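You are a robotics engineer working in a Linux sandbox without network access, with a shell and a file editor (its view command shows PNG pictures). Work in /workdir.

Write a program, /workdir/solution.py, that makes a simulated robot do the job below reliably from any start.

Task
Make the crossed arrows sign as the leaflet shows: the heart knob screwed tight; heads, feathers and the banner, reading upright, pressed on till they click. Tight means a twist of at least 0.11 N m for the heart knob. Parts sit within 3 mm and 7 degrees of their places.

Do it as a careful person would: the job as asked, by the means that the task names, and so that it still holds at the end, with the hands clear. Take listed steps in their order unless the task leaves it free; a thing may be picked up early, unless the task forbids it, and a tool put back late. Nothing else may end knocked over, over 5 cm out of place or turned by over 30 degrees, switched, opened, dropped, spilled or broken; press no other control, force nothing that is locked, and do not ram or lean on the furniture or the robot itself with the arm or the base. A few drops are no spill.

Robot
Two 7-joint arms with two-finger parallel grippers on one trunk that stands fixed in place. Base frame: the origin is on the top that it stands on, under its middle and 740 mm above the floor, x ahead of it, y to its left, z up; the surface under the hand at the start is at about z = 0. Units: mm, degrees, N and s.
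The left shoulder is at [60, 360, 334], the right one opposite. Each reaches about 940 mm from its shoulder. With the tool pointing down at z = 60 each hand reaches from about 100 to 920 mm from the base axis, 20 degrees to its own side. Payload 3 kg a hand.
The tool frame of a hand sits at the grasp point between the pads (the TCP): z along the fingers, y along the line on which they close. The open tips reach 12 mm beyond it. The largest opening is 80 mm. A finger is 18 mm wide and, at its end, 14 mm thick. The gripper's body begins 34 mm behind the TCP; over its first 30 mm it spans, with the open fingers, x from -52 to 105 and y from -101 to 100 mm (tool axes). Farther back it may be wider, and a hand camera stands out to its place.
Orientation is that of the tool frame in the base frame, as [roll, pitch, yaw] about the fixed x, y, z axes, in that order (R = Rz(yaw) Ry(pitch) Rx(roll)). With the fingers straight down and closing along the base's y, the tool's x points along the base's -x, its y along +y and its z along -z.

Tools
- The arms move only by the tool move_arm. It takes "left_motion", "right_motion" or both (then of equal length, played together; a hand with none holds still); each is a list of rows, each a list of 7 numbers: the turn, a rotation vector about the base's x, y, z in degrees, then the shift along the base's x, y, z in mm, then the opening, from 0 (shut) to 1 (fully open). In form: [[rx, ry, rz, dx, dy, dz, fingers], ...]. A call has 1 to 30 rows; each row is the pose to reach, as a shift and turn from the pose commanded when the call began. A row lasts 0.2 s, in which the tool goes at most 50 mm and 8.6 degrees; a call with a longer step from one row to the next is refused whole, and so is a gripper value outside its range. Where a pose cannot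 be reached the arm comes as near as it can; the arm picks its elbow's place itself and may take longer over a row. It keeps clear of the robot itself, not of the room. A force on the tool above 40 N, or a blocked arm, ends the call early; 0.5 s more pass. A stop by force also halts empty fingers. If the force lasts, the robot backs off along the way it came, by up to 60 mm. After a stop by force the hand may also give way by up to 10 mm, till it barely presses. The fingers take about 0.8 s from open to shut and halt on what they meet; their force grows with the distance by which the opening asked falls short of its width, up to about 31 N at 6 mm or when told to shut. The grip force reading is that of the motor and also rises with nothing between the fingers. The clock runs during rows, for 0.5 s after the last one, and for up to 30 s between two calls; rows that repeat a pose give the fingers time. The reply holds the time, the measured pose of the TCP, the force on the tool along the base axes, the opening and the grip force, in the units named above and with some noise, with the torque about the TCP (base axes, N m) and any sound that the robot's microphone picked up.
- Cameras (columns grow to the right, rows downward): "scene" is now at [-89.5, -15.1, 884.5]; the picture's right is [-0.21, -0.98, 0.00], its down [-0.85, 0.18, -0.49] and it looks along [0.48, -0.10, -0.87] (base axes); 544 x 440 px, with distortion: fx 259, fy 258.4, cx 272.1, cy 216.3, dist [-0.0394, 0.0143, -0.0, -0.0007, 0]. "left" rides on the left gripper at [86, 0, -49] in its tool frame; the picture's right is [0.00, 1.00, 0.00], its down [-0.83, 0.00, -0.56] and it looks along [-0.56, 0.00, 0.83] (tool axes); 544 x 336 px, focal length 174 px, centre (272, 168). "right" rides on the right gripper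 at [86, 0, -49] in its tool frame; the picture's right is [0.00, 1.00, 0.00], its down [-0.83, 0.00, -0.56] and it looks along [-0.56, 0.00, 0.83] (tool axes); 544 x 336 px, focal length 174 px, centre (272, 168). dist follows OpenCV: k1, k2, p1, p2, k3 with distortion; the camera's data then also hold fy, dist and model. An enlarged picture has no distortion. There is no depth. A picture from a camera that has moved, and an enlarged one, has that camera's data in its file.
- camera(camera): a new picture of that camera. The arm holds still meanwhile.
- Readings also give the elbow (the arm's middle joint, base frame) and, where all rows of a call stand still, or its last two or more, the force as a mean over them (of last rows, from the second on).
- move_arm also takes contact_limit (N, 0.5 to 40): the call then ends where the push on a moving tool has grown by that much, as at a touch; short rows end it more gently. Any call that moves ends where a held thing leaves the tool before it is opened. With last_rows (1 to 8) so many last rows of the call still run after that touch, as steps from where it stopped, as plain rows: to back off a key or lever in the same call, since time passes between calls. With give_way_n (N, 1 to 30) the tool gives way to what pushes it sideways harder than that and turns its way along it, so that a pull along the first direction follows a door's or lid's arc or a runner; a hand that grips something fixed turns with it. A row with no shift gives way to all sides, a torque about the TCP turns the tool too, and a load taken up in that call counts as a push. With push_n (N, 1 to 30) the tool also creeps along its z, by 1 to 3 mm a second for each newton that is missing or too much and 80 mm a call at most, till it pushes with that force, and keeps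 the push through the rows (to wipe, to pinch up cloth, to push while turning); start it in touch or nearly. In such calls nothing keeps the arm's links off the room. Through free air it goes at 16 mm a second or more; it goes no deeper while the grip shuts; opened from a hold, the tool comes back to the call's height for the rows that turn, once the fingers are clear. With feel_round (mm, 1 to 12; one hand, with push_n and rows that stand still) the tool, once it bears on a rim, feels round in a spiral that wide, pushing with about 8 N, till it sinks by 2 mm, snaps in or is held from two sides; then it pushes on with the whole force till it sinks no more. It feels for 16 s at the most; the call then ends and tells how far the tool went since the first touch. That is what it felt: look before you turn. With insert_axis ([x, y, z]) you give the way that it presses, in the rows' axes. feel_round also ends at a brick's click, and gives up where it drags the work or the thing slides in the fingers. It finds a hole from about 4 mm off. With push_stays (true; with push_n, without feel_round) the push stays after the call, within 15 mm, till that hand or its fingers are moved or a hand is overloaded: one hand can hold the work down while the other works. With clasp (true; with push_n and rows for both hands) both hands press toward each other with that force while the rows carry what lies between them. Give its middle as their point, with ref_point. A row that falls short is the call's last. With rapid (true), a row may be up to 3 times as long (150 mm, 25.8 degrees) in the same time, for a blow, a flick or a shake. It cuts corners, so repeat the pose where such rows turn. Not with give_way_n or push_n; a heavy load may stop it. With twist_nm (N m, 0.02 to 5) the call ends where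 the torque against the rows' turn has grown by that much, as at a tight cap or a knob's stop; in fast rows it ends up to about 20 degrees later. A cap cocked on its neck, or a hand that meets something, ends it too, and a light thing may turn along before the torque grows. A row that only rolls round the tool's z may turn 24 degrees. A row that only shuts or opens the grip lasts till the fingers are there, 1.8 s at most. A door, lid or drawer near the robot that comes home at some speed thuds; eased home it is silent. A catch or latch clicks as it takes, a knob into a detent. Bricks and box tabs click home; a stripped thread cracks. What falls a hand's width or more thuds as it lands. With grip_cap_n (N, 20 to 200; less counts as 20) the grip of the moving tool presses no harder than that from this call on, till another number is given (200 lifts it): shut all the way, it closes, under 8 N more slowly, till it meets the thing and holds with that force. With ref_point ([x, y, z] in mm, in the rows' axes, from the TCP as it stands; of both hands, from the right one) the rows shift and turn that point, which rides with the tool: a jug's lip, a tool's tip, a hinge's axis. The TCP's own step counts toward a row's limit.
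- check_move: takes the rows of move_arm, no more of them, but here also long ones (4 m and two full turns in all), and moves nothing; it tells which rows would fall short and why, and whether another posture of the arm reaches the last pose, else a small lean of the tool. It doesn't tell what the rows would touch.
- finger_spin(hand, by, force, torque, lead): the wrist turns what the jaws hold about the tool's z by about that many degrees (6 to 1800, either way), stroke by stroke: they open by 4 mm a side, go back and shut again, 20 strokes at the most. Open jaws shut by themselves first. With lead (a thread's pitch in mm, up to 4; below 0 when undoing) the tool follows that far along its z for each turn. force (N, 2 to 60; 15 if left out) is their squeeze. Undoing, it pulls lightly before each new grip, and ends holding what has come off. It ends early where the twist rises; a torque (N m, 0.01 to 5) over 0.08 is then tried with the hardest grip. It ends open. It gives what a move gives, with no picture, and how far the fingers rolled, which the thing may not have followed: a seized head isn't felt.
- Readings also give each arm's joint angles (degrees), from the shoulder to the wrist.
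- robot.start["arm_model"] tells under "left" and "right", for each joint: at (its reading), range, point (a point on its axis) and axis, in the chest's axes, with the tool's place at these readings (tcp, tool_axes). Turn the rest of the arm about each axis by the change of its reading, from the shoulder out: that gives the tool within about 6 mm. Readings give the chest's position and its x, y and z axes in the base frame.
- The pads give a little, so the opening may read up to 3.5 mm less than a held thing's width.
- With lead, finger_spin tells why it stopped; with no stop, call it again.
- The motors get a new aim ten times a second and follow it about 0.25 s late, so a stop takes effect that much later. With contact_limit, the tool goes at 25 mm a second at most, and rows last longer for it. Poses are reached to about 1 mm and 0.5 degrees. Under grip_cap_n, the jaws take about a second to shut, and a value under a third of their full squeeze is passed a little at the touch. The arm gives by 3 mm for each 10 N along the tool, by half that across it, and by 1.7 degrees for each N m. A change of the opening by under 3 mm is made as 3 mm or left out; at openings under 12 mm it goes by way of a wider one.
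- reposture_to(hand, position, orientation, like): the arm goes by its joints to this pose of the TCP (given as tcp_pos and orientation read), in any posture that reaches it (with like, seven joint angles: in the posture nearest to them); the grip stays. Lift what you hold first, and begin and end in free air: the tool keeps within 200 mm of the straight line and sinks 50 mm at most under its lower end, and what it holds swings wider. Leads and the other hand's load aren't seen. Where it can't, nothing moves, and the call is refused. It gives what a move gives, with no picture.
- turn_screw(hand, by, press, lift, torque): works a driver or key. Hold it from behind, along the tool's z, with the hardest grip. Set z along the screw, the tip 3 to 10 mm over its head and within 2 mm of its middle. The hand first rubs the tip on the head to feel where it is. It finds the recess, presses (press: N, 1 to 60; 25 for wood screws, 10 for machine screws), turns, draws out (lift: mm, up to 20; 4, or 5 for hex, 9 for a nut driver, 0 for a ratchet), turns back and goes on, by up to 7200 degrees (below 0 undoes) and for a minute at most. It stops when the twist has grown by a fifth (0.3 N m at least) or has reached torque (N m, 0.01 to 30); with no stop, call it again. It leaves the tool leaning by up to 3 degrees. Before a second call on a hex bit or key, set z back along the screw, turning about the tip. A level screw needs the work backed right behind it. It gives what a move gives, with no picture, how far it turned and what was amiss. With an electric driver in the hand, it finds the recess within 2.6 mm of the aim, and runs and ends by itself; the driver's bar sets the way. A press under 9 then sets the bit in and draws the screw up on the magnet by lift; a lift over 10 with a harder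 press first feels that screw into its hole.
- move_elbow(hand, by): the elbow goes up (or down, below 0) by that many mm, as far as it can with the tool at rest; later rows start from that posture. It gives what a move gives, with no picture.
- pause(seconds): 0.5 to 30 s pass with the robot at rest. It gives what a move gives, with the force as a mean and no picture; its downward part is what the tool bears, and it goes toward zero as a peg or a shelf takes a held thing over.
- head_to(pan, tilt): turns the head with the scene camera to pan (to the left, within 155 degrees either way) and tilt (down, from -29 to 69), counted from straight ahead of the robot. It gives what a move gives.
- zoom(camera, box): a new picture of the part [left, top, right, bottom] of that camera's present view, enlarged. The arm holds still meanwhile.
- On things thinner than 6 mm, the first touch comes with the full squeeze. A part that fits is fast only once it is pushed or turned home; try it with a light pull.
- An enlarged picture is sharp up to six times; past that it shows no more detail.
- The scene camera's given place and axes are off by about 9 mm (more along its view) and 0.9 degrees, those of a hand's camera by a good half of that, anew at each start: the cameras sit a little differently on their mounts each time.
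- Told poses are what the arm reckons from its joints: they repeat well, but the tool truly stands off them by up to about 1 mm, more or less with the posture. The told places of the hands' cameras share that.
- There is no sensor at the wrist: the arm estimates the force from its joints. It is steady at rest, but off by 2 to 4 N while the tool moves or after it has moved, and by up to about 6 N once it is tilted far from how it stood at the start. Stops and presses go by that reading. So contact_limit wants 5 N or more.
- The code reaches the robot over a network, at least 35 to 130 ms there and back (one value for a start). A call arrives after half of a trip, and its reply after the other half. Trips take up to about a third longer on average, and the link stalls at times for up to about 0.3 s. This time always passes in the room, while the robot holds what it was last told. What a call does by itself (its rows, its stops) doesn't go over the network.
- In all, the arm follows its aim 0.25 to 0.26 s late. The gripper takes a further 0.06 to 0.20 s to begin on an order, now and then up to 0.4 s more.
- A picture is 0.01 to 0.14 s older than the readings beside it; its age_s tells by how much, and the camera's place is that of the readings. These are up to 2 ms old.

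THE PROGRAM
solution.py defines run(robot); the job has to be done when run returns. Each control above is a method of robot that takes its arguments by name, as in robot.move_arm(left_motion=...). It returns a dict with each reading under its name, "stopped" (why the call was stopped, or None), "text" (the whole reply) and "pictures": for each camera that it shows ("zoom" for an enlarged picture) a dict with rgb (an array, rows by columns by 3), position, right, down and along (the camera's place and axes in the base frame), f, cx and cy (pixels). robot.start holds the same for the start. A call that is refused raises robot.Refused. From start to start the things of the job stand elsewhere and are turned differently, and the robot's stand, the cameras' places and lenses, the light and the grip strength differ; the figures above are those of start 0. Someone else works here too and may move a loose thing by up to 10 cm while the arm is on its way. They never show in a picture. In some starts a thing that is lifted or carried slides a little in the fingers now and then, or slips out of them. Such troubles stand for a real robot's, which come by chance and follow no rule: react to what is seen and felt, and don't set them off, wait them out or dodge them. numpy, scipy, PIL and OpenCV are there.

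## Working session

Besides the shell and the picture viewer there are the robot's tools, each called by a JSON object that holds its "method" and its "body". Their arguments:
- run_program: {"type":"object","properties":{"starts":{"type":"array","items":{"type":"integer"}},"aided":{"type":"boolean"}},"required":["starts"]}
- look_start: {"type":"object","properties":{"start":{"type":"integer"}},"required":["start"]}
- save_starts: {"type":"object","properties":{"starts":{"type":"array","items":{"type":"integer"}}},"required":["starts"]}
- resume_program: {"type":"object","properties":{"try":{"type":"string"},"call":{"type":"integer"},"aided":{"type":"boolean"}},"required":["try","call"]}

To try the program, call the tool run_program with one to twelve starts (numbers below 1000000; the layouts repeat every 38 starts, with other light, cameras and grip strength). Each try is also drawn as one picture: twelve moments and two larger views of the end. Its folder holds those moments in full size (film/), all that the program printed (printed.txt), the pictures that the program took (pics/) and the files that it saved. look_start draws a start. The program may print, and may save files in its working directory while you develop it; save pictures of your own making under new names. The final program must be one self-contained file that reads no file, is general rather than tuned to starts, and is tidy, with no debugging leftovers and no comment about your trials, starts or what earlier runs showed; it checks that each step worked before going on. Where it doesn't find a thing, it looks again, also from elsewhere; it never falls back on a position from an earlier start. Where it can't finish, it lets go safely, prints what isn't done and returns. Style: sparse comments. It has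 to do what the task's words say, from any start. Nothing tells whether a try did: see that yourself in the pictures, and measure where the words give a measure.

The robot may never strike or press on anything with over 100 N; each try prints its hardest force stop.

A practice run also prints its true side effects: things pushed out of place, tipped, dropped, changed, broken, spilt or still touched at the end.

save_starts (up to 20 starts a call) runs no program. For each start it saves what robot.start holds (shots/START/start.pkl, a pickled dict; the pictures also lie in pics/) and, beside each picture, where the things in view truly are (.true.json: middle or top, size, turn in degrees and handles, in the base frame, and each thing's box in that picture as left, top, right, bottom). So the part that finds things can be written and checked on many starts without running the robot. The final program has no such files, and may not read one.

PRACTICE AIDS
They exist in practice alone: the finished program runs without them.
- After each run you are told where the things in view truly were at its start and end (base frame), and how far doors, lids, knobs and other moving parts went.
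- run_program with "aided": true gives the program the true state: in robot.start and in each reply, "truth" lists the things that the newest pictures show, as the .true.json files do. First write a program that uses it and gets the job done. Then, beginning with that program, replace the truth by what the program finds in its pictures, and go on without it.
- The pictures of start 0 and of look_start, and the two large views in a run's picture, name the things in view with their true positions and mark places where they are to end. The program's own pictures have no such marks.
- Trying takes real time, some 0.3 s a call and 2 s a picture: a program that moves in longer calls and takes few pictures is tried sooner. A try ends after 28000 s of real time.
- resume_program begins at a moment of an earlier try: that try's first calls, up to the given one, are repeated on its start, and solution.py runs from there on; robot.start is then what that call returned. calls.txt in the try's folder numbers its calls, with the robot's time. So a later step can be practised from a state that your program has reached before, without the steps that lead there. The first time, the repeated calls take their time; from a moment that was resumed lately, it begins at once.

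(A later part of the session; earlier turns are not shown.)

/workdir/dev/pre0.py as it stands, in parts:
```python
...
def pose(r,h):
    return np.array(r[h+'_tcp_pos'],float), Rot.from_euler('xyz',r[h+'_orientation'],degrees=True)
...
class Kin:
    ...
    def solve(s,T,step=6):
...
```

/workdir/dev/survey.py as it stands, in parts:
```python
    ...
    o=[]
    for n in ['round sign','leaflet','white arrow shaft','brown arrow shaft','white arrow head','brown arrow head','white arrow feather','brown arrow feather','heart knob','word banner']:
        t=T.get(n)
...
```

View /workdir/dev/v.png

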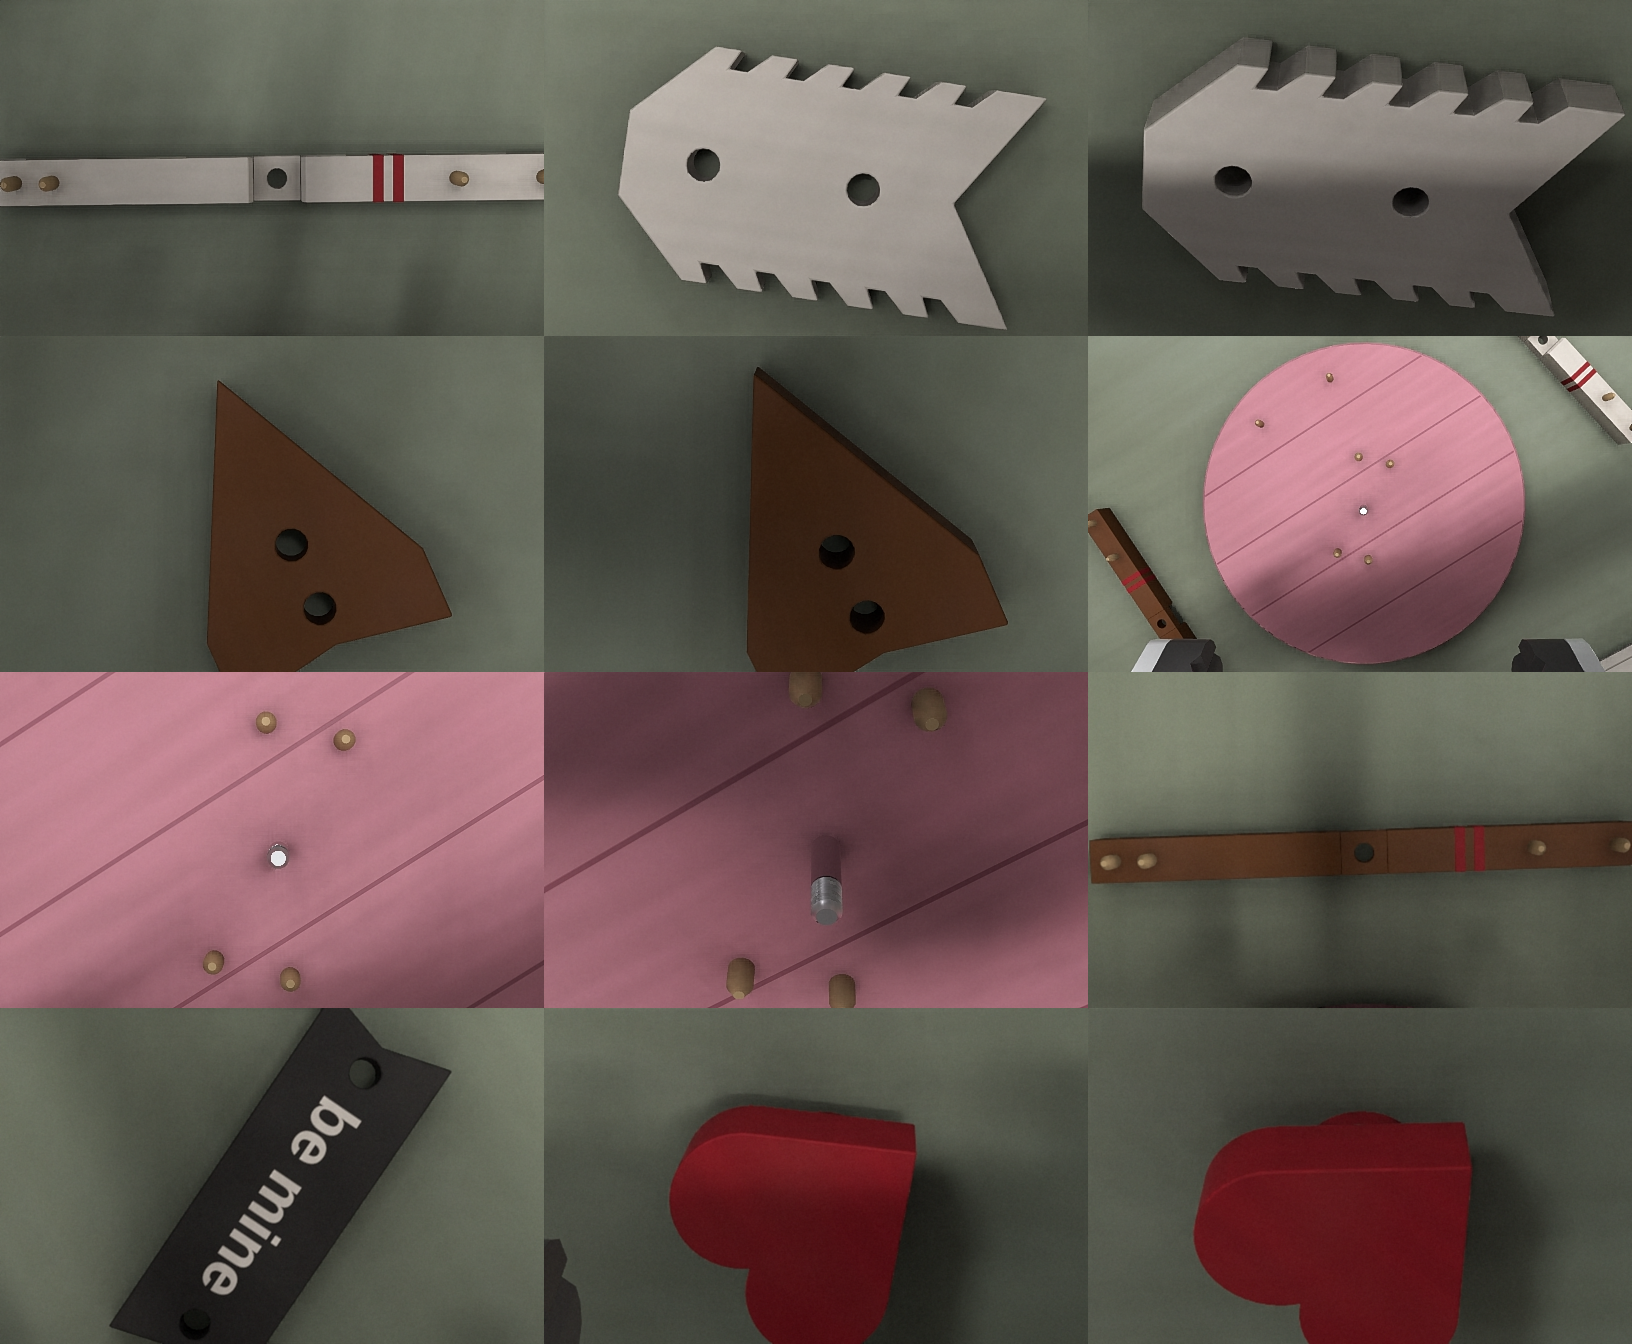

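View /workdir/dev/v2.png

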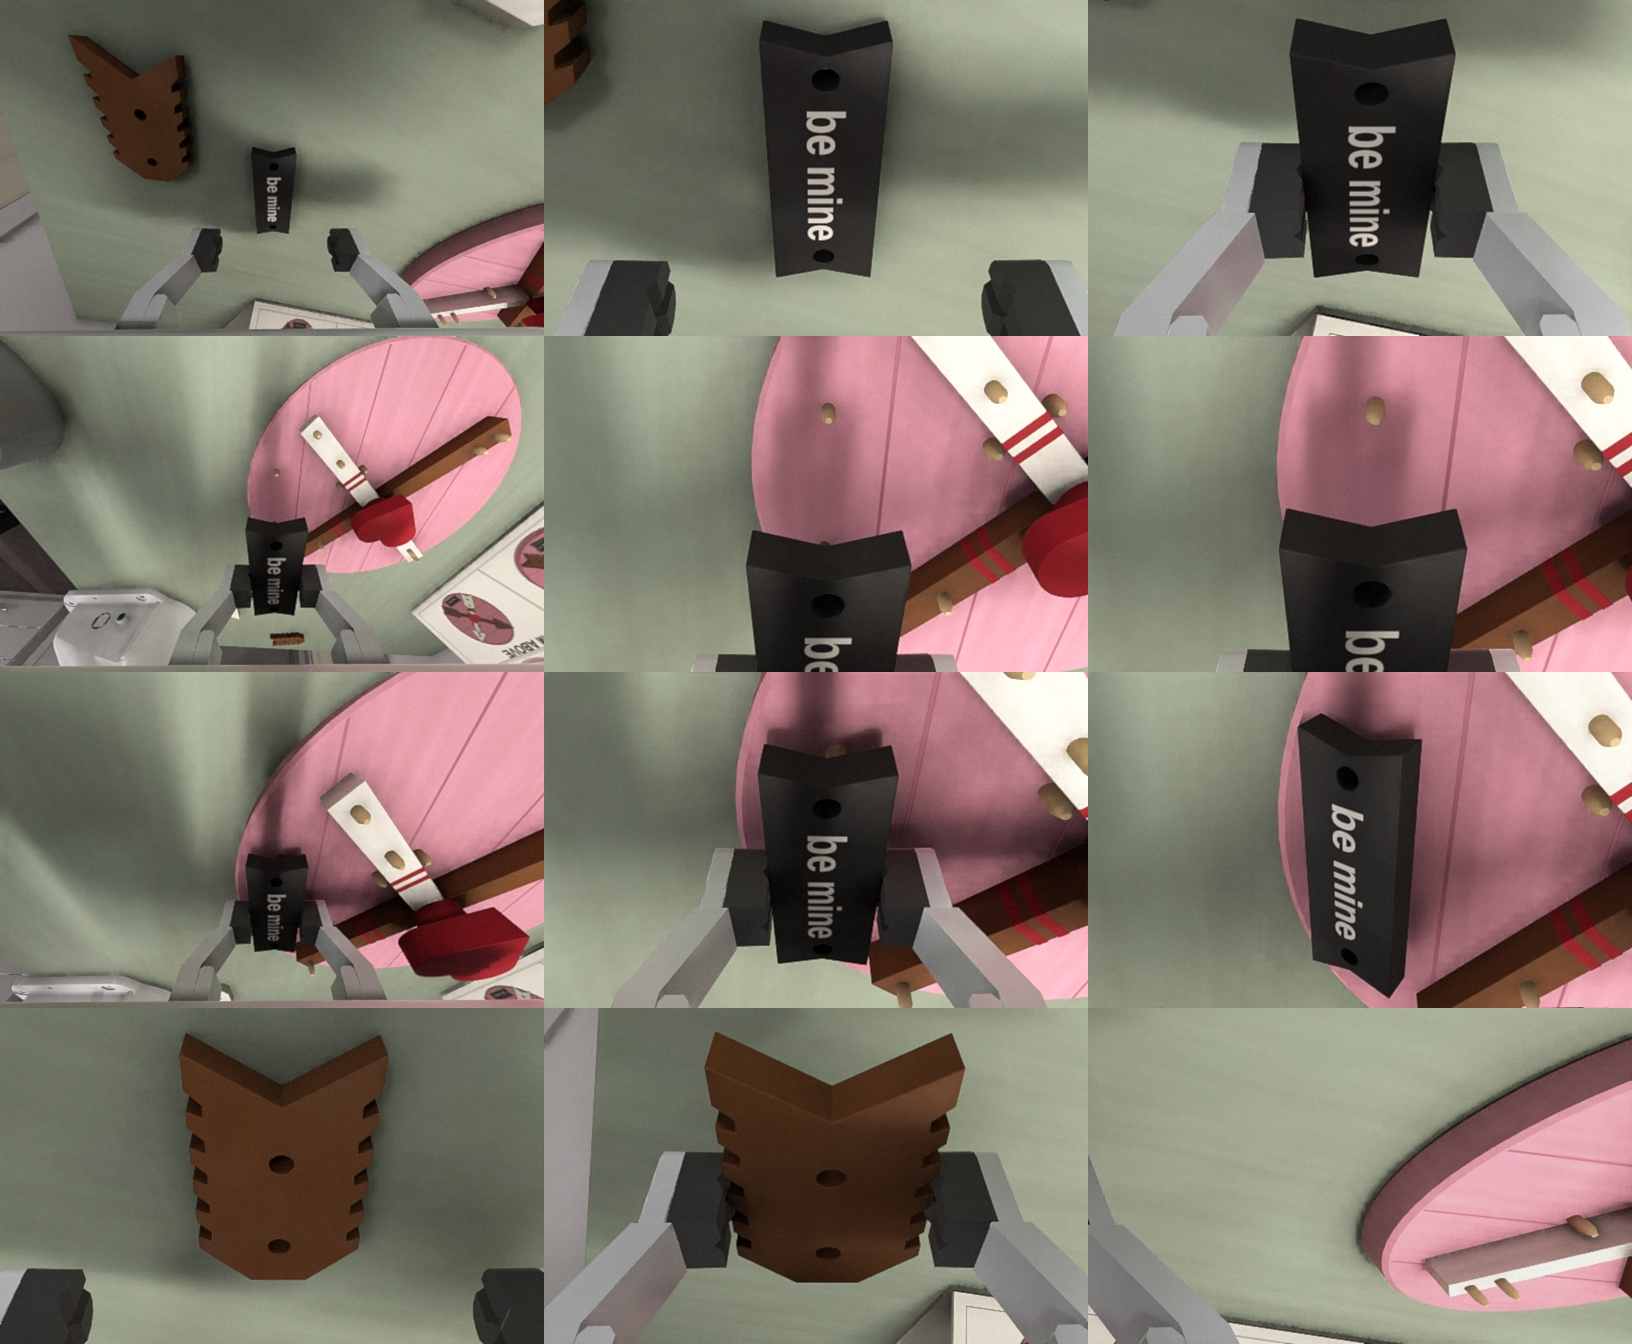

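```bash
cd /workdir
python3 - <<'E'
import pickle,numpy as np
L=pickle.load(open('runs/005_start0/log.pkl','rb'))
for i,l in enumerate(L): print(i,l['tag'],l['h'],l['r'][l['h']+'_tcp_pos'],l['r'][l['h']+'_orientation'],l['box'],round(l['zoom']['f']))
l=L[7]
print({k:v for k,v in l['zoom'].items() if k!='rgb'}); print({k:v for k,v in l['full'].items() if k!='rgb'})
print([t for t in l['r'].get('truth',[])][:3])
st=pickle.load(open('shots/0/start.pkl','rb'))
print({k:v for k,v in st['pictures']['scene'].items() if k!='rgb'}); print(st.keys())
print(st['arm_model']['right'])
L=pickle.load(open('runs/008_start0/log.pkl','rb'))
for i,l in enumerate(L): print(i,l['tag'],l['h'],l['r'][l['h']+'_tcp_pos'],l['r'][l['h']+'_orientation'],l['box'],round(l['zoom']['f']))
E
grep -h -A0 'light switch' shots/*/pics/000_scene.true.json | python3 -c "
import sys,json,re
s=sys.stdin.read()
print(set(re.findall(r'light switch rocker\", \"centre\": (\[[^]]*\])',s)))"; grep -i -B1 -A1 refused runs/013_start0/printed.txt | cut -c1-330
```

```text
0 white arrow shaft left [298.1, 106.3, 145.8] [180.0, -30.2, 103.8] [195, 119, 349, 214] 614
1 white arrow shaft left [283.3, 164.6, 129.2] [179.9, 0.1, 104.0] [187, 114, 357, 219] 557
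2 white arrow shaft left [288.3, 149.1, 104.4] [179.9, 0.0, 103.9] [226, 138, 318, 195] 1025
3 white arrow feather left [578.6, 300.5, 119.0] [-179.9, -30.2, -179.7] [226, 140, 318, 197] 1025
4 white arrow feather left [533.9, 299.7, 97.5] [179.9, 0.3, 179.8] [223, 137, 322, 198] 956
5 brown arrow head left [274.3, 256.8, 119.4] [179.9, -30.2, 120.1] [226, 139, 318, 195] 1029
6 brown arrow head left [264.7, 272.8, 109.7] [179.9, -17.8, 120.1] [226, 137, 318, 193] 1029
7 round sign left [359.2, -52.1, 195.4] [-179.8, -30.0, 150.2] [136, 84, 407, 251] 349
8 round sign left [359.4, -52.4, 195.4] [-179.8, -30.0, 150.1] [218, 134, 326, 201] 872
9 round sign left [309.2, -25.2, 138.0] [-179.9, 0.3, 149.7] [223, 136, 322, 197] 956
10 brown arrow shaft right [331.6, -183.4, 146.8] [-179.8, -30.1, -90.4] [195, 120, 348, 214] 618
11 brown arrow shaft right [332.0, -243.9, 129.0] [-180.0, 0.2, -89.7] [187, 114, 356, 218] 560
12 brown arrow shaft right [332.3, -273.6, 117.7] [179.9, 15.0, -89.8] [225, 139, 317, 195] 1029
13 word banner right [360.9, -307.8, 119.7] [-179.6, -29.9, -120.2] [226, 138, 318, 195] 1025
14 word banner right [338.4, -347.2, 96.9] [179.7, -0.3, -120.0] [221, 137, 321, 198] 946
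15 heart knob right [593.1, -388.9, 120.5] [177.4, -24.6, -168.9] [204, 190, 296, 246] 1029
16 heart knob right [618.5, -402.9, 104.8] [-180.0, -0.1, -179.8] [225, 139, 317, 195] 1029
17 heart knob right [579.8, -376.0, 119.8] [179.7, 15.2, 149.9] [226, 138, 318, 195] 1025
{'position': array([315.5, -27.9, 280.3]), 'right': array([ 0.495 ,  0.8689, -0.0036]), 'down': array([ 0.8668, -0.4934,  0.0723]), 'along': array([ 0.0611, -0.0389, -0.9974]), 'f': 349.2, 'cx': 273.0, 'cy': 169.0, 'age_s': 0.03}
{'position': array([315.5, -27.9, 280.3]), 'right': array([ 0.4947,  0.8691, -0.0036]), 'down': array([ 0.8669, -0.4931,  0.0724]), 'along': array([ 0.0612, -0.0389, -0.9974]), 'f': 174.0, 'cx': 272.0, 'cy': 168.0, 'age_s': 0.032}
[{'name': 'round sign', 'centre': [332.0, -38.0, 21.0], 'size': [240.0, 240.0, 41.0], 'yaw': -87.0, 'tilt': 0, 'foot_top_z': [0.0, 41.0]}, {'name': 'white arrow shaft', 'centre': [290.0, 140.0, 12.0], 'size': [200.0, 16.0, 23.0], 'yaw': -166.0, 'tilt': 0, 'foot_top_z': [0.0, 23.0]}, {'name': 'brown arrow shaft', 'centre': [332.0, -218.0, 12.0], 'size': [200.0, 16.0, 23.0], 'yaw': 2.0, 'tilt': 0, 'foot_top_z': [0.0, 23.0]}]
{'position': array([-89.5, -15.1, 884.5]), 'right': array([-0.2082, -0.9781,  0.    ]), 'down': array([-0.8535,  0.1817, -0.4884]), 'along': array([ 0.4777, -0.1017, -0.8726]), 'f': 259.0, 'cx': 272.1, 'cy': 216.3, 'fy': 258.4, 'dist': array([-0.0394,  0.0143, -0.    , -0.0007,  0.    ]), 'model': 'radial', 'age_s': 0.03}
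dict_keys(['stopped', 'text', 'time_s', 'left_tcp_pos', 'left_orientation', 'left_wrist_force', 'left_moment', 'left_width', 'left_finger_force', 'left_joint angles', 'left_elbow', 'right_tcp_pos', 'right_orientation', 'right_wrist_force', 'right_moment', 'right_width', 'right_finger_force', 'right_joint angles', 'right_elbow', 'chest position', 'chest axes', 'head pan, tilt', 'pictures', 'arm_model'])
{'at': [-15.39, -31.44, 4.03, 159.8, 2.71, 51.62, -13.62], 'range': [[-164.0, 164.0], [-99.0, 99.0], [-164.0, 164.0], [6.0, 174.0], [-164.0, 164.0], [-33.0, 179.0], [-209.0, 119.0]], 'point': [[60.0, -360.0, 0.0], [60.0, -360.0, 0.0], [-98.9, -316.3, 269.7], [-29.7, -329.3, 312.6], [313.5, -408.4, 138.6], [313.5, -408.4, 138.6], [399.0, -429.1, 31.6]], 'axis': [[0.0, 0.0, 1.0], [0.2654, 0.9641, 0.0], [-0.5028, 0.1384, 0.8532], [0.2069, 0.9777, -0.0367], [0.7617, -0.1845, -0.6211], [0.2357, 0.9718, 0.0005], [-0.0003, 0.0006, -1.0]], 'slides': [False, False, False, False, False, False, False], 'tcp': [398.9, -429.1, -68.4], 'tool_axes': [[-1.0, 0.0003, 0.0003], [0.0003, 1.0, 0.0006], [-0.0003, 0.0006, -1.0]]}
0 hover white arrow shaft left [271.0, 135.3, 59.8] [179.9, 0.0, -166.2] [163, 123, 380, 256] 436
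1 grasp white arrow shaft left [270.4, 135.1, 14.2] [179.8, -0.1, -165.9] [145, 176, 399, 333] 372
2 lift white arrow shaft left [269.8, 135.4, 93.2] [179.8, -0.1, -165.9] [147, 174, 400, 330] 374
3 over white arrow shaft left [346.5, -51.0, 69.8] [180.0, 0.0, -42.3] [134, 144, 406, 312] 348
4 in white arrow shaft left [344.2, -52.0, 32.1] [179.9, -0.3, -42.2] [105, 159, 428, 336] 293
5 after white arrow shaft left [344.7, -51.8, 92.5] [179.9, -0.4, -42.2] [159, 124, 377, 259] 433
6 hover brown arrow shaft right [352.2, -217.1, 59.7] [-180.0, -0.2, -178.2] [163, 121, 379, 255] 436
7 grasp brown arrow shaft right [351.9, -217.1, 14.2] [-180.0, -0.2, -178.2] [145, 175, 398, 331] 374
8 lift brown arrow shaft right [351.7, -217.1, 94.0] [-180.0, -0.2, -178.2] [145, 174, 398, 330] 374
9 over brown arrow shaft right [342.1, -23.0, 70.2] [-180.0, -0.2, -132.1] [107, 84, 436, 287] 288
10 in brown arrow shaft right [342.8, -25.2, 32.1] [-180.0, 0.1, -132.1] [74, 93, 475, 336] 236
11 after brown arrow shaft right [342.7, -25.1, 92.3] [180.0, 0.1, -132.2] [146, 77, 399, 233] 374
12 hover knob right [628.2, -403.5, 100.4] [-179.8, 0.1, -178.9] [217, 132, 326, 199] 868
13 lift knob right [627.8, -408.5, 105.7] [-179.8, 0.1, -178.9] [177, 194, 366, 311] 500
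14 under knob left [380.1, -59.8, 329.8] [-179.7, 49.8, 90.3] [253, 119, 345, 176] 1025
15 side knob left [379.9, -59.9, 329.7] [-179.7, 49.8, 90.4] [225, 161, 317, 217] 1029
16 side knob left [380.0, -59.9, 329.7] [-179.7, 49.8, 90.4] [226, 161, 318, 217] 1029
{'[734.0, -450.0, 453.0]', '[684.0, -700.0, 453.0]', '[734.0, -500.0, 453.0]', '[734.0, -750.0, 453.0]', '[734.0, -550.0, 453.0]', '[684.0, -500.0, 453.0]'}
REP right [235.9 -53.1 110. ] -82.0 -> [-18.1, -26.1, 90.6, 160.1, 55.7, 32.5, 103.6] [235.7, -53.0, 110.0] [-179.7, 0.0, 97.9] dt 4.3 None
REFUSED [235.9 -53.1  68. ] -82.0 [131.3  16.9 -58.6 159.5  52.3  18.3 105. ] it found no way there; nothing moved
   T [('word banner', [236.0, -53.0, 101.0], -82.0, 0, [96.0, 106.0]), ('round sign', [329.0, -40.0, 21.0], -82.0, 0, [0.0, 41.0])]
--
 mv [ 0.  0. 80.]  {} | [324.9, -429.2, 93.9] [-180.0, 0.0, -163.0] F [-0.5, -0.6, -1.4] M [0.09, 0.14, -0.01] w 43.2 30.3 dt 2.0  {}
REFUSED [ 276.6 -109.5  110. ] 53.0 [ 13.3  -8.   40.5 168.1  16.3  18.6 -15. ] it found no way there; nothing moved
REFUSED [ 276.6 -109.5   82. ] 53.0 [ 29.    0.7  19.8 167.9  -1.2  11.5  -3. ] it found no way there; nothing moved
   T [('brown arrow', [325.0, -429.0, 85.0], 17.0, 0, [80.0, 90.0]), ('round sign', [329.0, -40.0, 21.0], -82.0, 0, [0.0, 41.0])]
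--
Refused: 578 is not a number from 0 to 544
```

```bash
mkdir -p /workdir/dev/src; cd /workdir/dev/src; cat > a_geom.py <<'E'
"""Assembles the crossed arrows sign. Units: mm, degrees, N. Poses are 4x4 matrices in the base frame."""
import itertools

import cv2
import numpy as np
from numpy.linalg import inv, norm
from scipy import ndimage, optimize
from scipy.spatial.transform import Rotation


class Trouble(Exception):
    """A step did not work out."""


# ---------------------------------------------------------------- poses

def frame(x=0.0, y=0.0, z=0.0, yaw=0.0, pitch=0.0, roll=0.0):
    T = np.eye(4)
    T[:3, :3] = Rotation.from_euler('xyz', [roll, pitch, yaw], degrees=True).as_matrix()
    T[:3, 3] = x, y, z
    return T


def tool(x=0.0, y=0.0, z=0.0, yaw=0.0, tilt=0.0):
    """Fingers down, the camera looking toward yaw; a positive tilt turns the camera downward."""
    return frame(x, y, z, yaw, tilt) @ np.diag([-1.0, 1.0, -1.0, 1.0])


def twist(d):
    T = np.eye(4)
    T[:3, :3] = Rotation.from_rotvec(d[3:], degrees=True).as_matrix()
    T[:3, 3] = d[:3]
    return T


def untwist(T):
    return np.r_[T[:3, 3], Rotation.from_matrix(T[:3, :3]).as_rotvec(degrees=True)]


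def apply(T, points):
    return np.asarray(points, float) @ T[:3, :3].T + T[:3, 3]


def raised(T, dz):
    return frame(z=dz) @ T


def at_height(T, z):
    return raised(T, z - T[2, 3])


def heading(T):
    return np.degrees(np.arctan2(T[1, 0], T[0, 0]))


def lean(T):
    return np.degrees(np.arccos(np.clip(T[2, 2], -1, 1)))


def wrap(angle):
    return (angle + 180) % 360 - 180


def apart(A, B):
    d = untwist(inv(A) @ B)
    return norm(d[:3]), norm(d[3:])


def unit(v):
    return v / np.maximum(norm(v, axis=-1, keepdims=True), 1e-9)


def arc(x, y, r, a0=0, a1=360, n=16):
    a = np.radians(np.linspace(a0, a1, n, endpoint=a1 - a0 < 360))
    return np.c_[x + r * np.cos(a), y + r * np.sin(a)]


def box(x0, x1, y0, y1):
    return np.array([(x0, y0), (x1, y0), (x1, y1), (x0, y1)], float)


def mirrored(half):
    return np.array(list(half) + [(x, -y) for x, y in half[::-1] if y], float)


E
cat > b_shapes.py <<'E'
# ---------------------------------------------------------------- shapes

class Shape:
    """Upright slabs with holes, tapered pegs and painted lines; gives edge samples and a solid test."""
    CELL = 0.4

    def __init__(self, slabs, holes=(), pegs=(), lines=(), step=1.5):
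        self.slabs, self.holes, self.pegs, self.step = slabs, holes, pegs, step
        outline = np.vstack([poly for poly, _, _ in slabs])
        self.low, self.high = outline.min(0) - 2, outline.max(0) + 2
        self.radius = norm(outline, axis=1).max()
        size = np.ceil((self.high - self.low) / self.CELL).astype(int)
        self.top = np.full(size[::-1], -1.0, np.float32)
        self.bottom = np.full(size[::-1], 99.0, np.float32)
        for poly, z0, z1 in slabs:
            mask = np.zeros(size[::-1], np.uint8)
            cv2.fillPoly(mask, [np.int32(((poly - self.low) / self.CELL - 0.5) * 16)], 1, shift=4)
            self.top[mask > 0] = np.maximum(self.top[mask > 0], z1)
            self.bottom[mask > 0] = np.minimum(self.bottom[mask > 0], z0)
        y, x = (np.indices(self.top.shape) + 0.5) * self.CELL + self.low[::-1, None, None]
        for px, py, _, z1, r, tip, taper in pegs:
            d = np.hypot(x - px, y - py)
            self.top = np.where(d < r + 0.2, z1 - taper * np.clip((d - tip) / (r - tip), 0, 1), self.top)
        self.top, self.bottom = ndimage.minimum_filter(self.top, 3), ndimage.maximum_filter(self.bottom, 3)
        self.height = float(self.top.max())
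        segments = list(lines)
        for poly, z0, z1 in slabs:
            for a, b, c in zip(np.roll(poly, 1, 0), poly, np.roll(poly, -1, 0)):
                segments += [((*b, z), (*c, z)) for z in (z0, z1)]
                if unit(b - a) @ unit(c - b) < 0.6:
                    segments.append(((*b, z0), (*b, z1)))
        rings = list(holes)
        for px, py, z0, z1, r, tip, _ in pegs:
            rings += [(px, py, z0, r), (px, py, z1, tip)]
        self.points, self.tangents = self.sample(segments)
        for px, py, z, r in rings:
            ring = np.c_[arc(0, 0, 1, n=int(6 + 5 * r)), np.zeros(int(6 + 5 * r))]
            self.points = np.vstack([self.points, ring * r + (px, py, z)])
            self.tangents = np.vstack([self.tangents, np.cross([0, 0, 1], ring)])
        self.corners = np.vstack([np.c_[poly, np.full(len(poly), z)] for poly, *zs in slabs for z in zs])

    def sample(self, segments, step=None):
        points, tangents = [], []
        for a, b in np.array(segments, float):
            n = max(1, round(norm(b - a) / (step or self.step)))
            points.append(a + np.outer((np.arange(n) + 0.5) / n, b - a))
            tangents.append(np.tile(unit(b - a), (n, 1)))
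        return np.vstack(points), np.vstack(tangents)

    def edges(self, eye):
        """Edge samples as seen from eye (own frame), with the flanks of the pegs."""
        flanks = []
        for px, py, z0, z1, r, tip, taper in self.pegs:
            toward = np.r_[eye[:2] - (px, py), 0]
            if norm(toward) > 0.4 * abs(eye[2] - z1):
                for side in np.outer([1, -1], np.cross([0, 0, 1], unit(toward))):
                    flanks.append((side * r + (px, py, z0), side * r + (px, py, z1 - taper)))
        if not flanks:
            return self.points, self.tangents
        points, tangents = self.sample(flanks, 0.8)
        return np.vstack([self.points, points]), np.vstack([self.tangents, tangents])

    def contains(self, points):
        cell = np.floor((points[..., :2] - self.low) / self.CELL).astype(int)
        i, j = cell[..., 1].clip(0, self.top.shape[0] - 1), cell[..., 0].clip(0, self.top.shape[1] - 1)
        return (points[..., 2] < self.top[i, j] - 0.25) & (points[..., 2] > self.bottom[i, j] + 0.25)


def feather_outline():
    side = [(38, 8), (24, 22)]
    for k in range(5):
        x = 24 - 10.6 * k
        side += [(x - 5.3, 22), (x - 3.7, 18.2), (x - 10.6, 22)]
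    return mirrored(side + [(-38, 22), (-24, 0)])


def heart_outline(side=29.3, shift=0.0):
    h = side / 2 ** 0.5
    lobes = [arc(h / 2, h / 2, side / 2, -45, 135, 24), arc(-h / 2, h / 2, side / 2, 45, 225, 24)[1:]]
    return np.vstack([[(0, -h)], *lobes]) + (0, shift)


def shaft_shape(lap_low, lap_high):
    slabs = [(box(-100, -8.5, -8, 8), 0, 14), (box(8.5, 100, -8, 8), 0, 14), (box(-8.5, 8.5, -8, 8), lap_low, lap_high)]
    stripes = [((x, -8, 14), (x, 8, 14)) for x in (-44, -40.5, -37, -33.5)]
    pegs = [(x, 0, 14, 23, 2.65, 1.15, 3) for x in (-94, -64, 79, 92)]
    return Shape(slabs, [(0, 0, lap_high, 3.5)], pegs, stripes)


def sign_shape():
    guides = apply(frame(yaw=45), [(x, y, 0) for x in (-36, 36) for y in (-12, 12)])
    pegs = [(x, y, 18, 28, 3.2, 1.5, 3) for x, y, _ in guides]
    pegs += [(x, -94, 18, 27, 2.65, 1.15, 3) for x in (-30, 30)] + [(0, 0, 18, 41, 3, 2.25, 1)]
    planks = [((-w, y + d, 18), (w, y + d, 18)) for y, w in ((-72, 90), (-24, 112), (24, 112), (72, 90)) for d in (-0.7, 0.7)]
    return Shape([(arc(0, 0, 120, n=180), 0, 18)], (), pegs, planks, 4)


SIGN = sign_shape()
WHITE_SHAFT, BROWN_SHAFT = shaft_shape(0, 7), shaft_shape(7, 14)
HEAD = Shape([(mirrored([(29, 0), (-15, 22), (-29, 22), (-25, 0)]), 0, 10)], [(x, 0, 10, 3.1) for x in (-17.5, -4.5)])
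FEATHER = Shape([(feather_outline(), 0, 10)], [(x, 0, 10, 3.1) for x in (-7, 23)])
BANNER = Shape([(mirrored([(36.3, 0), (40, 14), (-40, 14), (-36.3, 0)]), 0, 10)], [(x, 0, 10, 3.1) for x in (-30, 30)])
KNOB = Shape([(heart_outline(), 12, 26), (arc(0, 0, 11, n=40), 0, 12)])


E
cat > c_fit.py <<'E'
# ---------------------------------------------------------------- pictures

class View:
    """An undistorted picture with its camera; hand holds the tool's pose and opening, for hiding fingers."""

    def __init__(self, picture, mount=np.eye(4), hand=None):
        self.rgb, self.f, self.hand = np.asarray(picture['rgb'], np.float32), picture['f'], hand
        self.centre = np.array([picture['cx'], picture['cy']]) - 0.5
        self.size = np.array(self.rgb.shape[1::-1])
        if 'dist' in picture:
            K = np.array([[self.f, 0, self.centre[0]], [0, picture['fy'], self.centre[1]], [0, 0, 1]])
            plain = K.copy()
            plain[1, 1] = self.f
            self.rgb = cv2.undistort(self.rgb, K, np.asarray(picture['dist'], float), None, plain)
        self.told = np.eye(4)
        self.told[:3, :3] = Rotation.from_matrix(np.c_[picture['right'], picture['down'], picture['along']]).as_matrix()
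        self.told[:3, 3] = picture['position']
        self.place(mount)

    def place(self, mount):
        self.pose = self.told @ mount
        self.eye = self.pose[:3, 3]

    def depth(self, points):
        return (points - self.eye) @ self.pose[:3, 2]

    def project(self, points):
        local = (points - self.eye) @ self.pose[:3, :3]
        return self.centre + self.f * local[..., :2] / np.maximum(local[..., 2:], 1)

    def shows(self, pixels, margin=1):
        return ((pixels >= margin) & (pixels <= self.size - 1 - margin)).all(-1)

    def behind_fingers(self, points):
        if self.hand is None:
            return np.zeros(points.shape[:-1], bool)
        to_tool, half = inv(self.hand[0]), self.hand[1] / 2
        eye = apply(to_tool, self.eye)
        ray = apply(to_tool, points) - eye
        hidden = ray[..., 2] < 0.2 * -ray[..., 0]
        for x in (11, 0, -11):
            t = (x - eye[0]) / np.minimum(ray[..., 0], -1e-6)
            y, z = np.abs(eye[1] + t * ray[..., 1]), eye[2] + t * ray[..., 2]
            back = np.maximum(0, -z)
            hidden |= (t < 1) & (z < 13.5) & (y > half - 1.5 + 0.5 * np.maximum(0, back - 14)) & (y < half + 18 + back)
        return hidden

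    def hidden(self, points, things):
        hidden = self.behind_fingers(points)
        for shape, T in things:
            start, eye = apply(inv(T), points), apply(inv(T), self.eye)
            ray = unit(eye - start)
            ray[np.abs(ray) < 1e-6] = 1e-6
            spans = (np.array([[*shape.low, 0], [*shape.high, shape.height]])[:, None] - start) / ray
            near, far = np.maximum(spans.min(0).max(1), 0.6), spans.max(0).min(1)
            steps = near[:, None] + (far - near)[:, None] * np.linspace(0, 1, 28) ** 1.5
            hidden |= (far > near) & shape.contains(start[:, None] + steps[..., None] * ray[:, None]).any(1)
        return hidden


def edge_peaks(view, pixels, normals, span, keep=5):
    """The strongest colour steps along each normal: offsets in pixels, and strengths from 0 to 1."""
    stride = max(0.5, span / 24)
    offsets = np.arange(-np.ceil(span / stride) - 2, np.ceil(span / stride) + 3) * stride
    image = cv2.GaussianBlur(view.rgb, (0, 0), max(0.7, stride))
    profile = 0
    for side in (-2, 0, 2):
        at = (pixels + side * stride * normals[:, ::-1] * (1, -1))[:, None] + offsets[:, None] * normals[:, None]
        profile = profile + cv2.remap(image, at.astype(np.float32), None, cv2.INTER_CUBIC, borderMode=cv2.BORDER_REPLICATE) / 3
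    step = norm(profile[:, 2:] - profile[:, :-2], axis=2) / (profile[:, 1:-1].mean(2) + 40)
    a, b, c = step[:, :-2], step[:, 1:-1], step[:, 2:]
    where = offsets[2:-2] + stride * 0.5 * ((a - c) / np.minimum(a - 2 * b + c, -1e-9)).clip(-1, 1)
    floor = 2 * np.median(step)
    strength = np.where((b >= a) & (b > c), np.maximum(b - floor, 0), 0)
    best = np.argsort(-strength, 1)[:, :keep]
    strength = np.take_along_axis(strength, best, 1)
    return np.take_along_axis(where, best, 1), strength / (strength + 0.05)


def measure_edges(shape, T, views, others, reach):
    """Per visible edge sample: how it shifts with the pose, the steps near it (all in mm), and a pixel's size."""
    found = []
    for view in views:
        local, tangents = shape.edges(apply(inv(T), view.eye))
        points = apply(T, local)
        pixels = view.project(points)
        along = view.project(apply(T, local + 0.1 * tangents)) - pixels
        pixel = np.maximum(view.depth(points), 1) / view.f
        use = view.shows(pixels, 3) & (norm(along, axis=1) * pixel > 0.025)
        use[use] = ~view.hidden(points[use], [(shape, T), *others])
        if use.sum() < 5:
            continue
        local, pixels, pixel = local[use], pixels[use], pixel[use]
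        normals = unit(along[use])[:, ::-1] * (1, -1)
        slopes = [((view.project(apply(T @ twist(d), local)) - pixels) * normals).sum(1) * pixel * 100 for d in np.eye(6) / 100]
        where, strength = edge_peaks(view, pixels, normals, max(3, reach / np.median(pixel)))
        found.append((np.transpose(slopes), where * pixel[:, None], strength, pixel))
    if not found:
        return None
    return [np.concatenate(column) for column in zip(*found)]


def fit(shape, T, views, spread, others=(), reach=5.0):
    """Moves the shape onto the pictures' edges. spread: the doubt per axis of the first guess (0 fixes it).

    Returns the pose and the share of visible edges that the pictures bear out.
    """
    spread = np.array(spread, float)
    free, guess, score = spread > 0, T, 0.0
    for turn, span in enumerate(s for s in (reach, 3.0, 1.5, 0.8) if s <= reach):
        edges = measure_edges(shape, T, views, others, 1.5 * span)
        if edges is None:
            return guess, 0.0
        slopes, where, strength, pixel = edges
        slopes, so_far = slopes[:, free], untwist(inv(guess) @ T)[free]
        d, widths = np.zeros(free.sum()), np.geomspace(span / 2, span / 5, 6)
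        if turn == 0 and reach >= 3:
            grid = np.linspace(-span, span, 11)
            trials = np.zeros((11 ** 3, 6))
            trials[:, [0, 1, 5]] = np.array(list(itertools.product(grid, repeat=3))) * (1, 1, 57 / shape.radius)
            trials, thin = trials[:, free], slice(None, None, max(1, len(where) // 250))
            miss = ((trials @ slopes[thin].T)[..., None] - where[thin]) / (span / 5 + pixel[thin, None] / 2)
            d = trials[(strength[thin] * np.exp(-miss ** 2 / 2)).max(2).sum(1).argmax()]
            widths = np.geomspace(span / 4, span / 6, 6)
        for width in widths:
            miss = (where - (slopes @ d)[:, None]) / np.maximum(width, 0.6 * pixel)[:, None]
            odds = strength * np.exp(-miss ** 2 / 2)
            aim = (odds * where).sum(1) / (odds.sum(1) + 1e-9)
            weight = odds.sum(1) / (odds.sum(1) + 0.15) / (0.3 ** 2 + pixel ** 2)
            prior = spread[free] ** -2.0
            d = np.linalg.solve(slopes.T * weight @ slopes + np.diag(prior), slopes.T * weight @ aim - prior * so_far)
        move = np.zeros(6)
        move[free] = d
        T = T @ twist(move)
        near = np.abs(where - (slopes @ d)[:, None]) < np.maximum(0.35, pixel)[:, None]
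        score = ((strength > 0.15) & near).any(1).sum() / max(len(where), 40)
    return T, score


E
cat > ../vis.py <<'E'
import sys,pickle,glob,json
sys.path.insert(0,'/workdir/dev')
exec(''.join(open(f).read() for f in sorted(glob.glob('/workdir/dev/src/[a-z]_*.py'))))
np.set_printoptions(precision=2,suppress=True,linewidth=170)
SH={'round sign':SIGN,'white arrow shaft':WHITE_SHAFT,'brown arrow shaft':BROWN_SHAFT,'white arrow head':HEAD,'brown arrow head':HEAD,'white arrow feather':FEATHER,'brown arrow feather':FEATHER,'heart knob':KNOB,'word banner':BANNER}
def toolpose(r,h):
    o=r[h+'_orientation']; return frame(*r[h+'_tcp_pos'],o[2],o[1],o[0])
def draw(view,things,up=2,gamma=.7):
    im=cv2.resize((255*(view.rgb.clip(0,255)/255)**gamma).astype(np.uint8),None,fx=up,fy=up,interpolation=cv2.INTER_CUBIC)
    for sh,T in things:
        P=apply(T,sh.edges(apply(inv(T),view.eye))[0]); u=view.project(P); ok=view.shows(u)&~view.hidden(P,things)
        for x,y in (u[ok]+.5)*up-.5: cv2.circle(im,(int(x*16),int(y*16)),14,(0,255,255),-1,cv2.LINE_AA,4)
    return im
def save(fn,ims,cols=2):
    H=max(i.shape[0] for i in ims);W=max(i.shape[1] for i in ims)
    ims=[cv2.copyMakeBorder(i if i.ndim==3 else np.dstack([i]*3),0,H-i.shape[0],0,W-i.shape[1],cv2.BORDER_CONSTANT) for i in ims]
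    while len(ims)%cols: ims.append(np.zeros_like(ims[0]))
    cv2.imwrite(fn,np.vstack([np.hstack(ims[r:r+cols]) for r in range(0,len(ims),cols)])[:,:,::-1])
def rectify(view,T,z,x0,x1,y0,y1,s,gamma=.7,step=5):
    x,y=np.meshgrid(x0+(np.arange(int((x1-x0)*s))+.5)/s,y1-(np.arange(int((y1-y0)*s))+.5)/s)
    u=view.project(apply(T,np.stack([x,y,0*x+z],-1))).astype(np.float32)
    im=(255*(cv2.remap(view.rgb,u,None,cv2.INTER_CUBIC).clip(0,255)/255)**gamma).astype(np.uint8); o=im.copy()
    for a in np.arange(-200,201,step):
        X=int((a-x0)*s); Y=int((y1-a)*s); c=(0,255,255) if a%(2*step)==0 else (0,120,255)
        cv2.line(o,(X,0),(X,im.shape[0]),c,1); cv2.line(o,(0,Y),(im.shape[1],Y),c,1)
    im=cv2.addWeighted(im,.75,o,.25,0)
    for a in np.arange(-200,201,2*step):
        cv2.putText(im,str(a),(int((a-x0)*s)+1,10),0,.4,(255,255,0),1); cv2.putText(im,str(a),(0,int((y1-a)*s)-1),0,.4,(255,255,0),1)
    return im
def xyz(T): return np.r_[T[:3,3],Rotation.from_matrix(T[:3,:3]).as_euler('xyz',degrees=True)]
E
cd /workdir; cat > dev/t1.py <<'E'
from vis import *
import time
L=pickle.load(open('runs/005_start0/log.pkl','rb'))
tr={t['name']:t for t in json.load(open('shots/0/pics/000_scene.true.json'))['things']}
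ims=[]
for i,l in enumerate(L):
    t=tr[l['tag']]; sh=SH[l['tag']]; T=frame(*t['centre'][:2],0,t['yaw'])
    hand=(toolpose(l['r'],l['h']),80)
    V=[View(l['full'],hand=hand),View(l['zoom'],hand=hand)]
    t0=time.time()
    T1,s1=fit(sh,T,V[:1],[10,10,8,0,0,10],reach=12)
    T2,s2=fit(sh,T1,V[1:],[10,10,8,1,1,10],reach=3)
    print(i,l['tag'],l['h'],untwist(inv(T)@T1),round(s1,2),untwist(inv(T)@T2),round(s2,2),round(time.time()-t0,2))
    ims.append(draw(V[1],[(sh,T2)],1.5))
save('dev/v.png',[ims[i] for i in (1,3,5,7,9,13,16,11)],2)
E
python3 dev/t1.py
```

```text
0 white arrow shaft left [-0.73  2.86  4.2   0.    0.    0.6 ] 0.91 [-0.98  3.32  3.22  1.92  0.19  0.68] 0.95 0.18
1 white arrow shaft left [-0.84  0.79  3.85  0.    0.    0.76] 0.85 [-1.23  0.96  3.67  0.57 -0.16  0.63] 0.78 0.18
2 white arrow shaft left [-0.79  0.58  4.18  0.    0.    0.7 ] 0.76 [-1.11  0.67  4.23  0.86  0.53  1.04] 0.98 0.14
3 white arrow feather left [-2.07  1.72  5.09  0.    0.    0.43] 0.95 [-2.28  1.56  4.91 -1.31  1.69  0.77] 0.79 0.11
4 white arrow feather left [-0.99 -0.95  4.75  0.    0.    0.63] 0.82 [-1.2  -0.66  4.48  0.04  1.03  1.28] 0.83 0.15
5 brown arrow head left [-2.68 -0.3   4.39  0.    0.    0.12] 1.0 [-2.61 -0.23  4.29 -0.23 -0.12  0.18] 1.0 0.07
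6 brown arrow head left [-1.86 -0.45  3.77  0.    0.    0.55] 1.0 [-1.74 -0.58  4.34 -0.39  0.05  0.34] 1.0 0.08
7 round sign left [-0.11  2.91  1.53  0.    0.   -0.02] 0.95 [-0.07  2.92  1.09  0.61 -0.03 -0.17] 0.87 0.13
8 round sign left [-0.06  2.87  1.57  0.    0.   -0.03] 0.95 [ 0.32  2.85 -0.25  0.21 -0.15 -0.19] 0.76 0.12
9 round sign left [-0.51  1.81  3.37  0.    0.    0.01] 0.85 [ 0.29  2.9   1.2   1.21 -0.91 -0.46] 0.8 0.14
10 brown arrow shaft right [-1.14  4.37 -6.66  0.    0.   -0.34] 0.76 [-1.    4.64 -8.31 -0.29 -1.11 -0.44] 0.78 0.15
11 brown arrow shaft right [-1.16  8.48 -5.39  0.    0.   -0.42] 0.69 [-1.3   8.83 -5.47  1.05 -1.27 -1.24] 0.8 0.15
12 brown arrow shaft right [-0.84 10.11 -3.3   0.    0.   -0.48] 0.67 [-1.43 10.14 -3.01  0.84  0.73  0.33] 0.95 0.14
13 word banner right [ 3.49  3.3  -8.65  0.    0.    0.1 ] 0.94 [ 3.24  3.07 -6.88 -0.96 -0.12  0.08] 1.0 0.08
14 word banner right [ 6.13  6.29 -6.6   0.    0.   -0.22] 0.73 [ 5.51  5.54 -4.92  0.12 -1.01 -0.33] 0.99 0.09
15 heart knob right [ -5.97   2.54 -10.08   0.     0.     0.14] 0.76 [-4.52  1.66 -7.   -0.18 -0.2  -0.94] 0.73 0.05
16 heart knob right [-7.12  4.36 -6.23  0.    0.   -0.94] 0.72 [-6.    4.03 -4.38  0.28 -0.43 -1.57] 0.76 0.06
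17 heart knob right [-4.4  12.97 -6.73  0.    0.   -1.88] 0.68 [-3.18  9.34 -3.2   0.74  0.01 -1.14] 0.74 0.06
```

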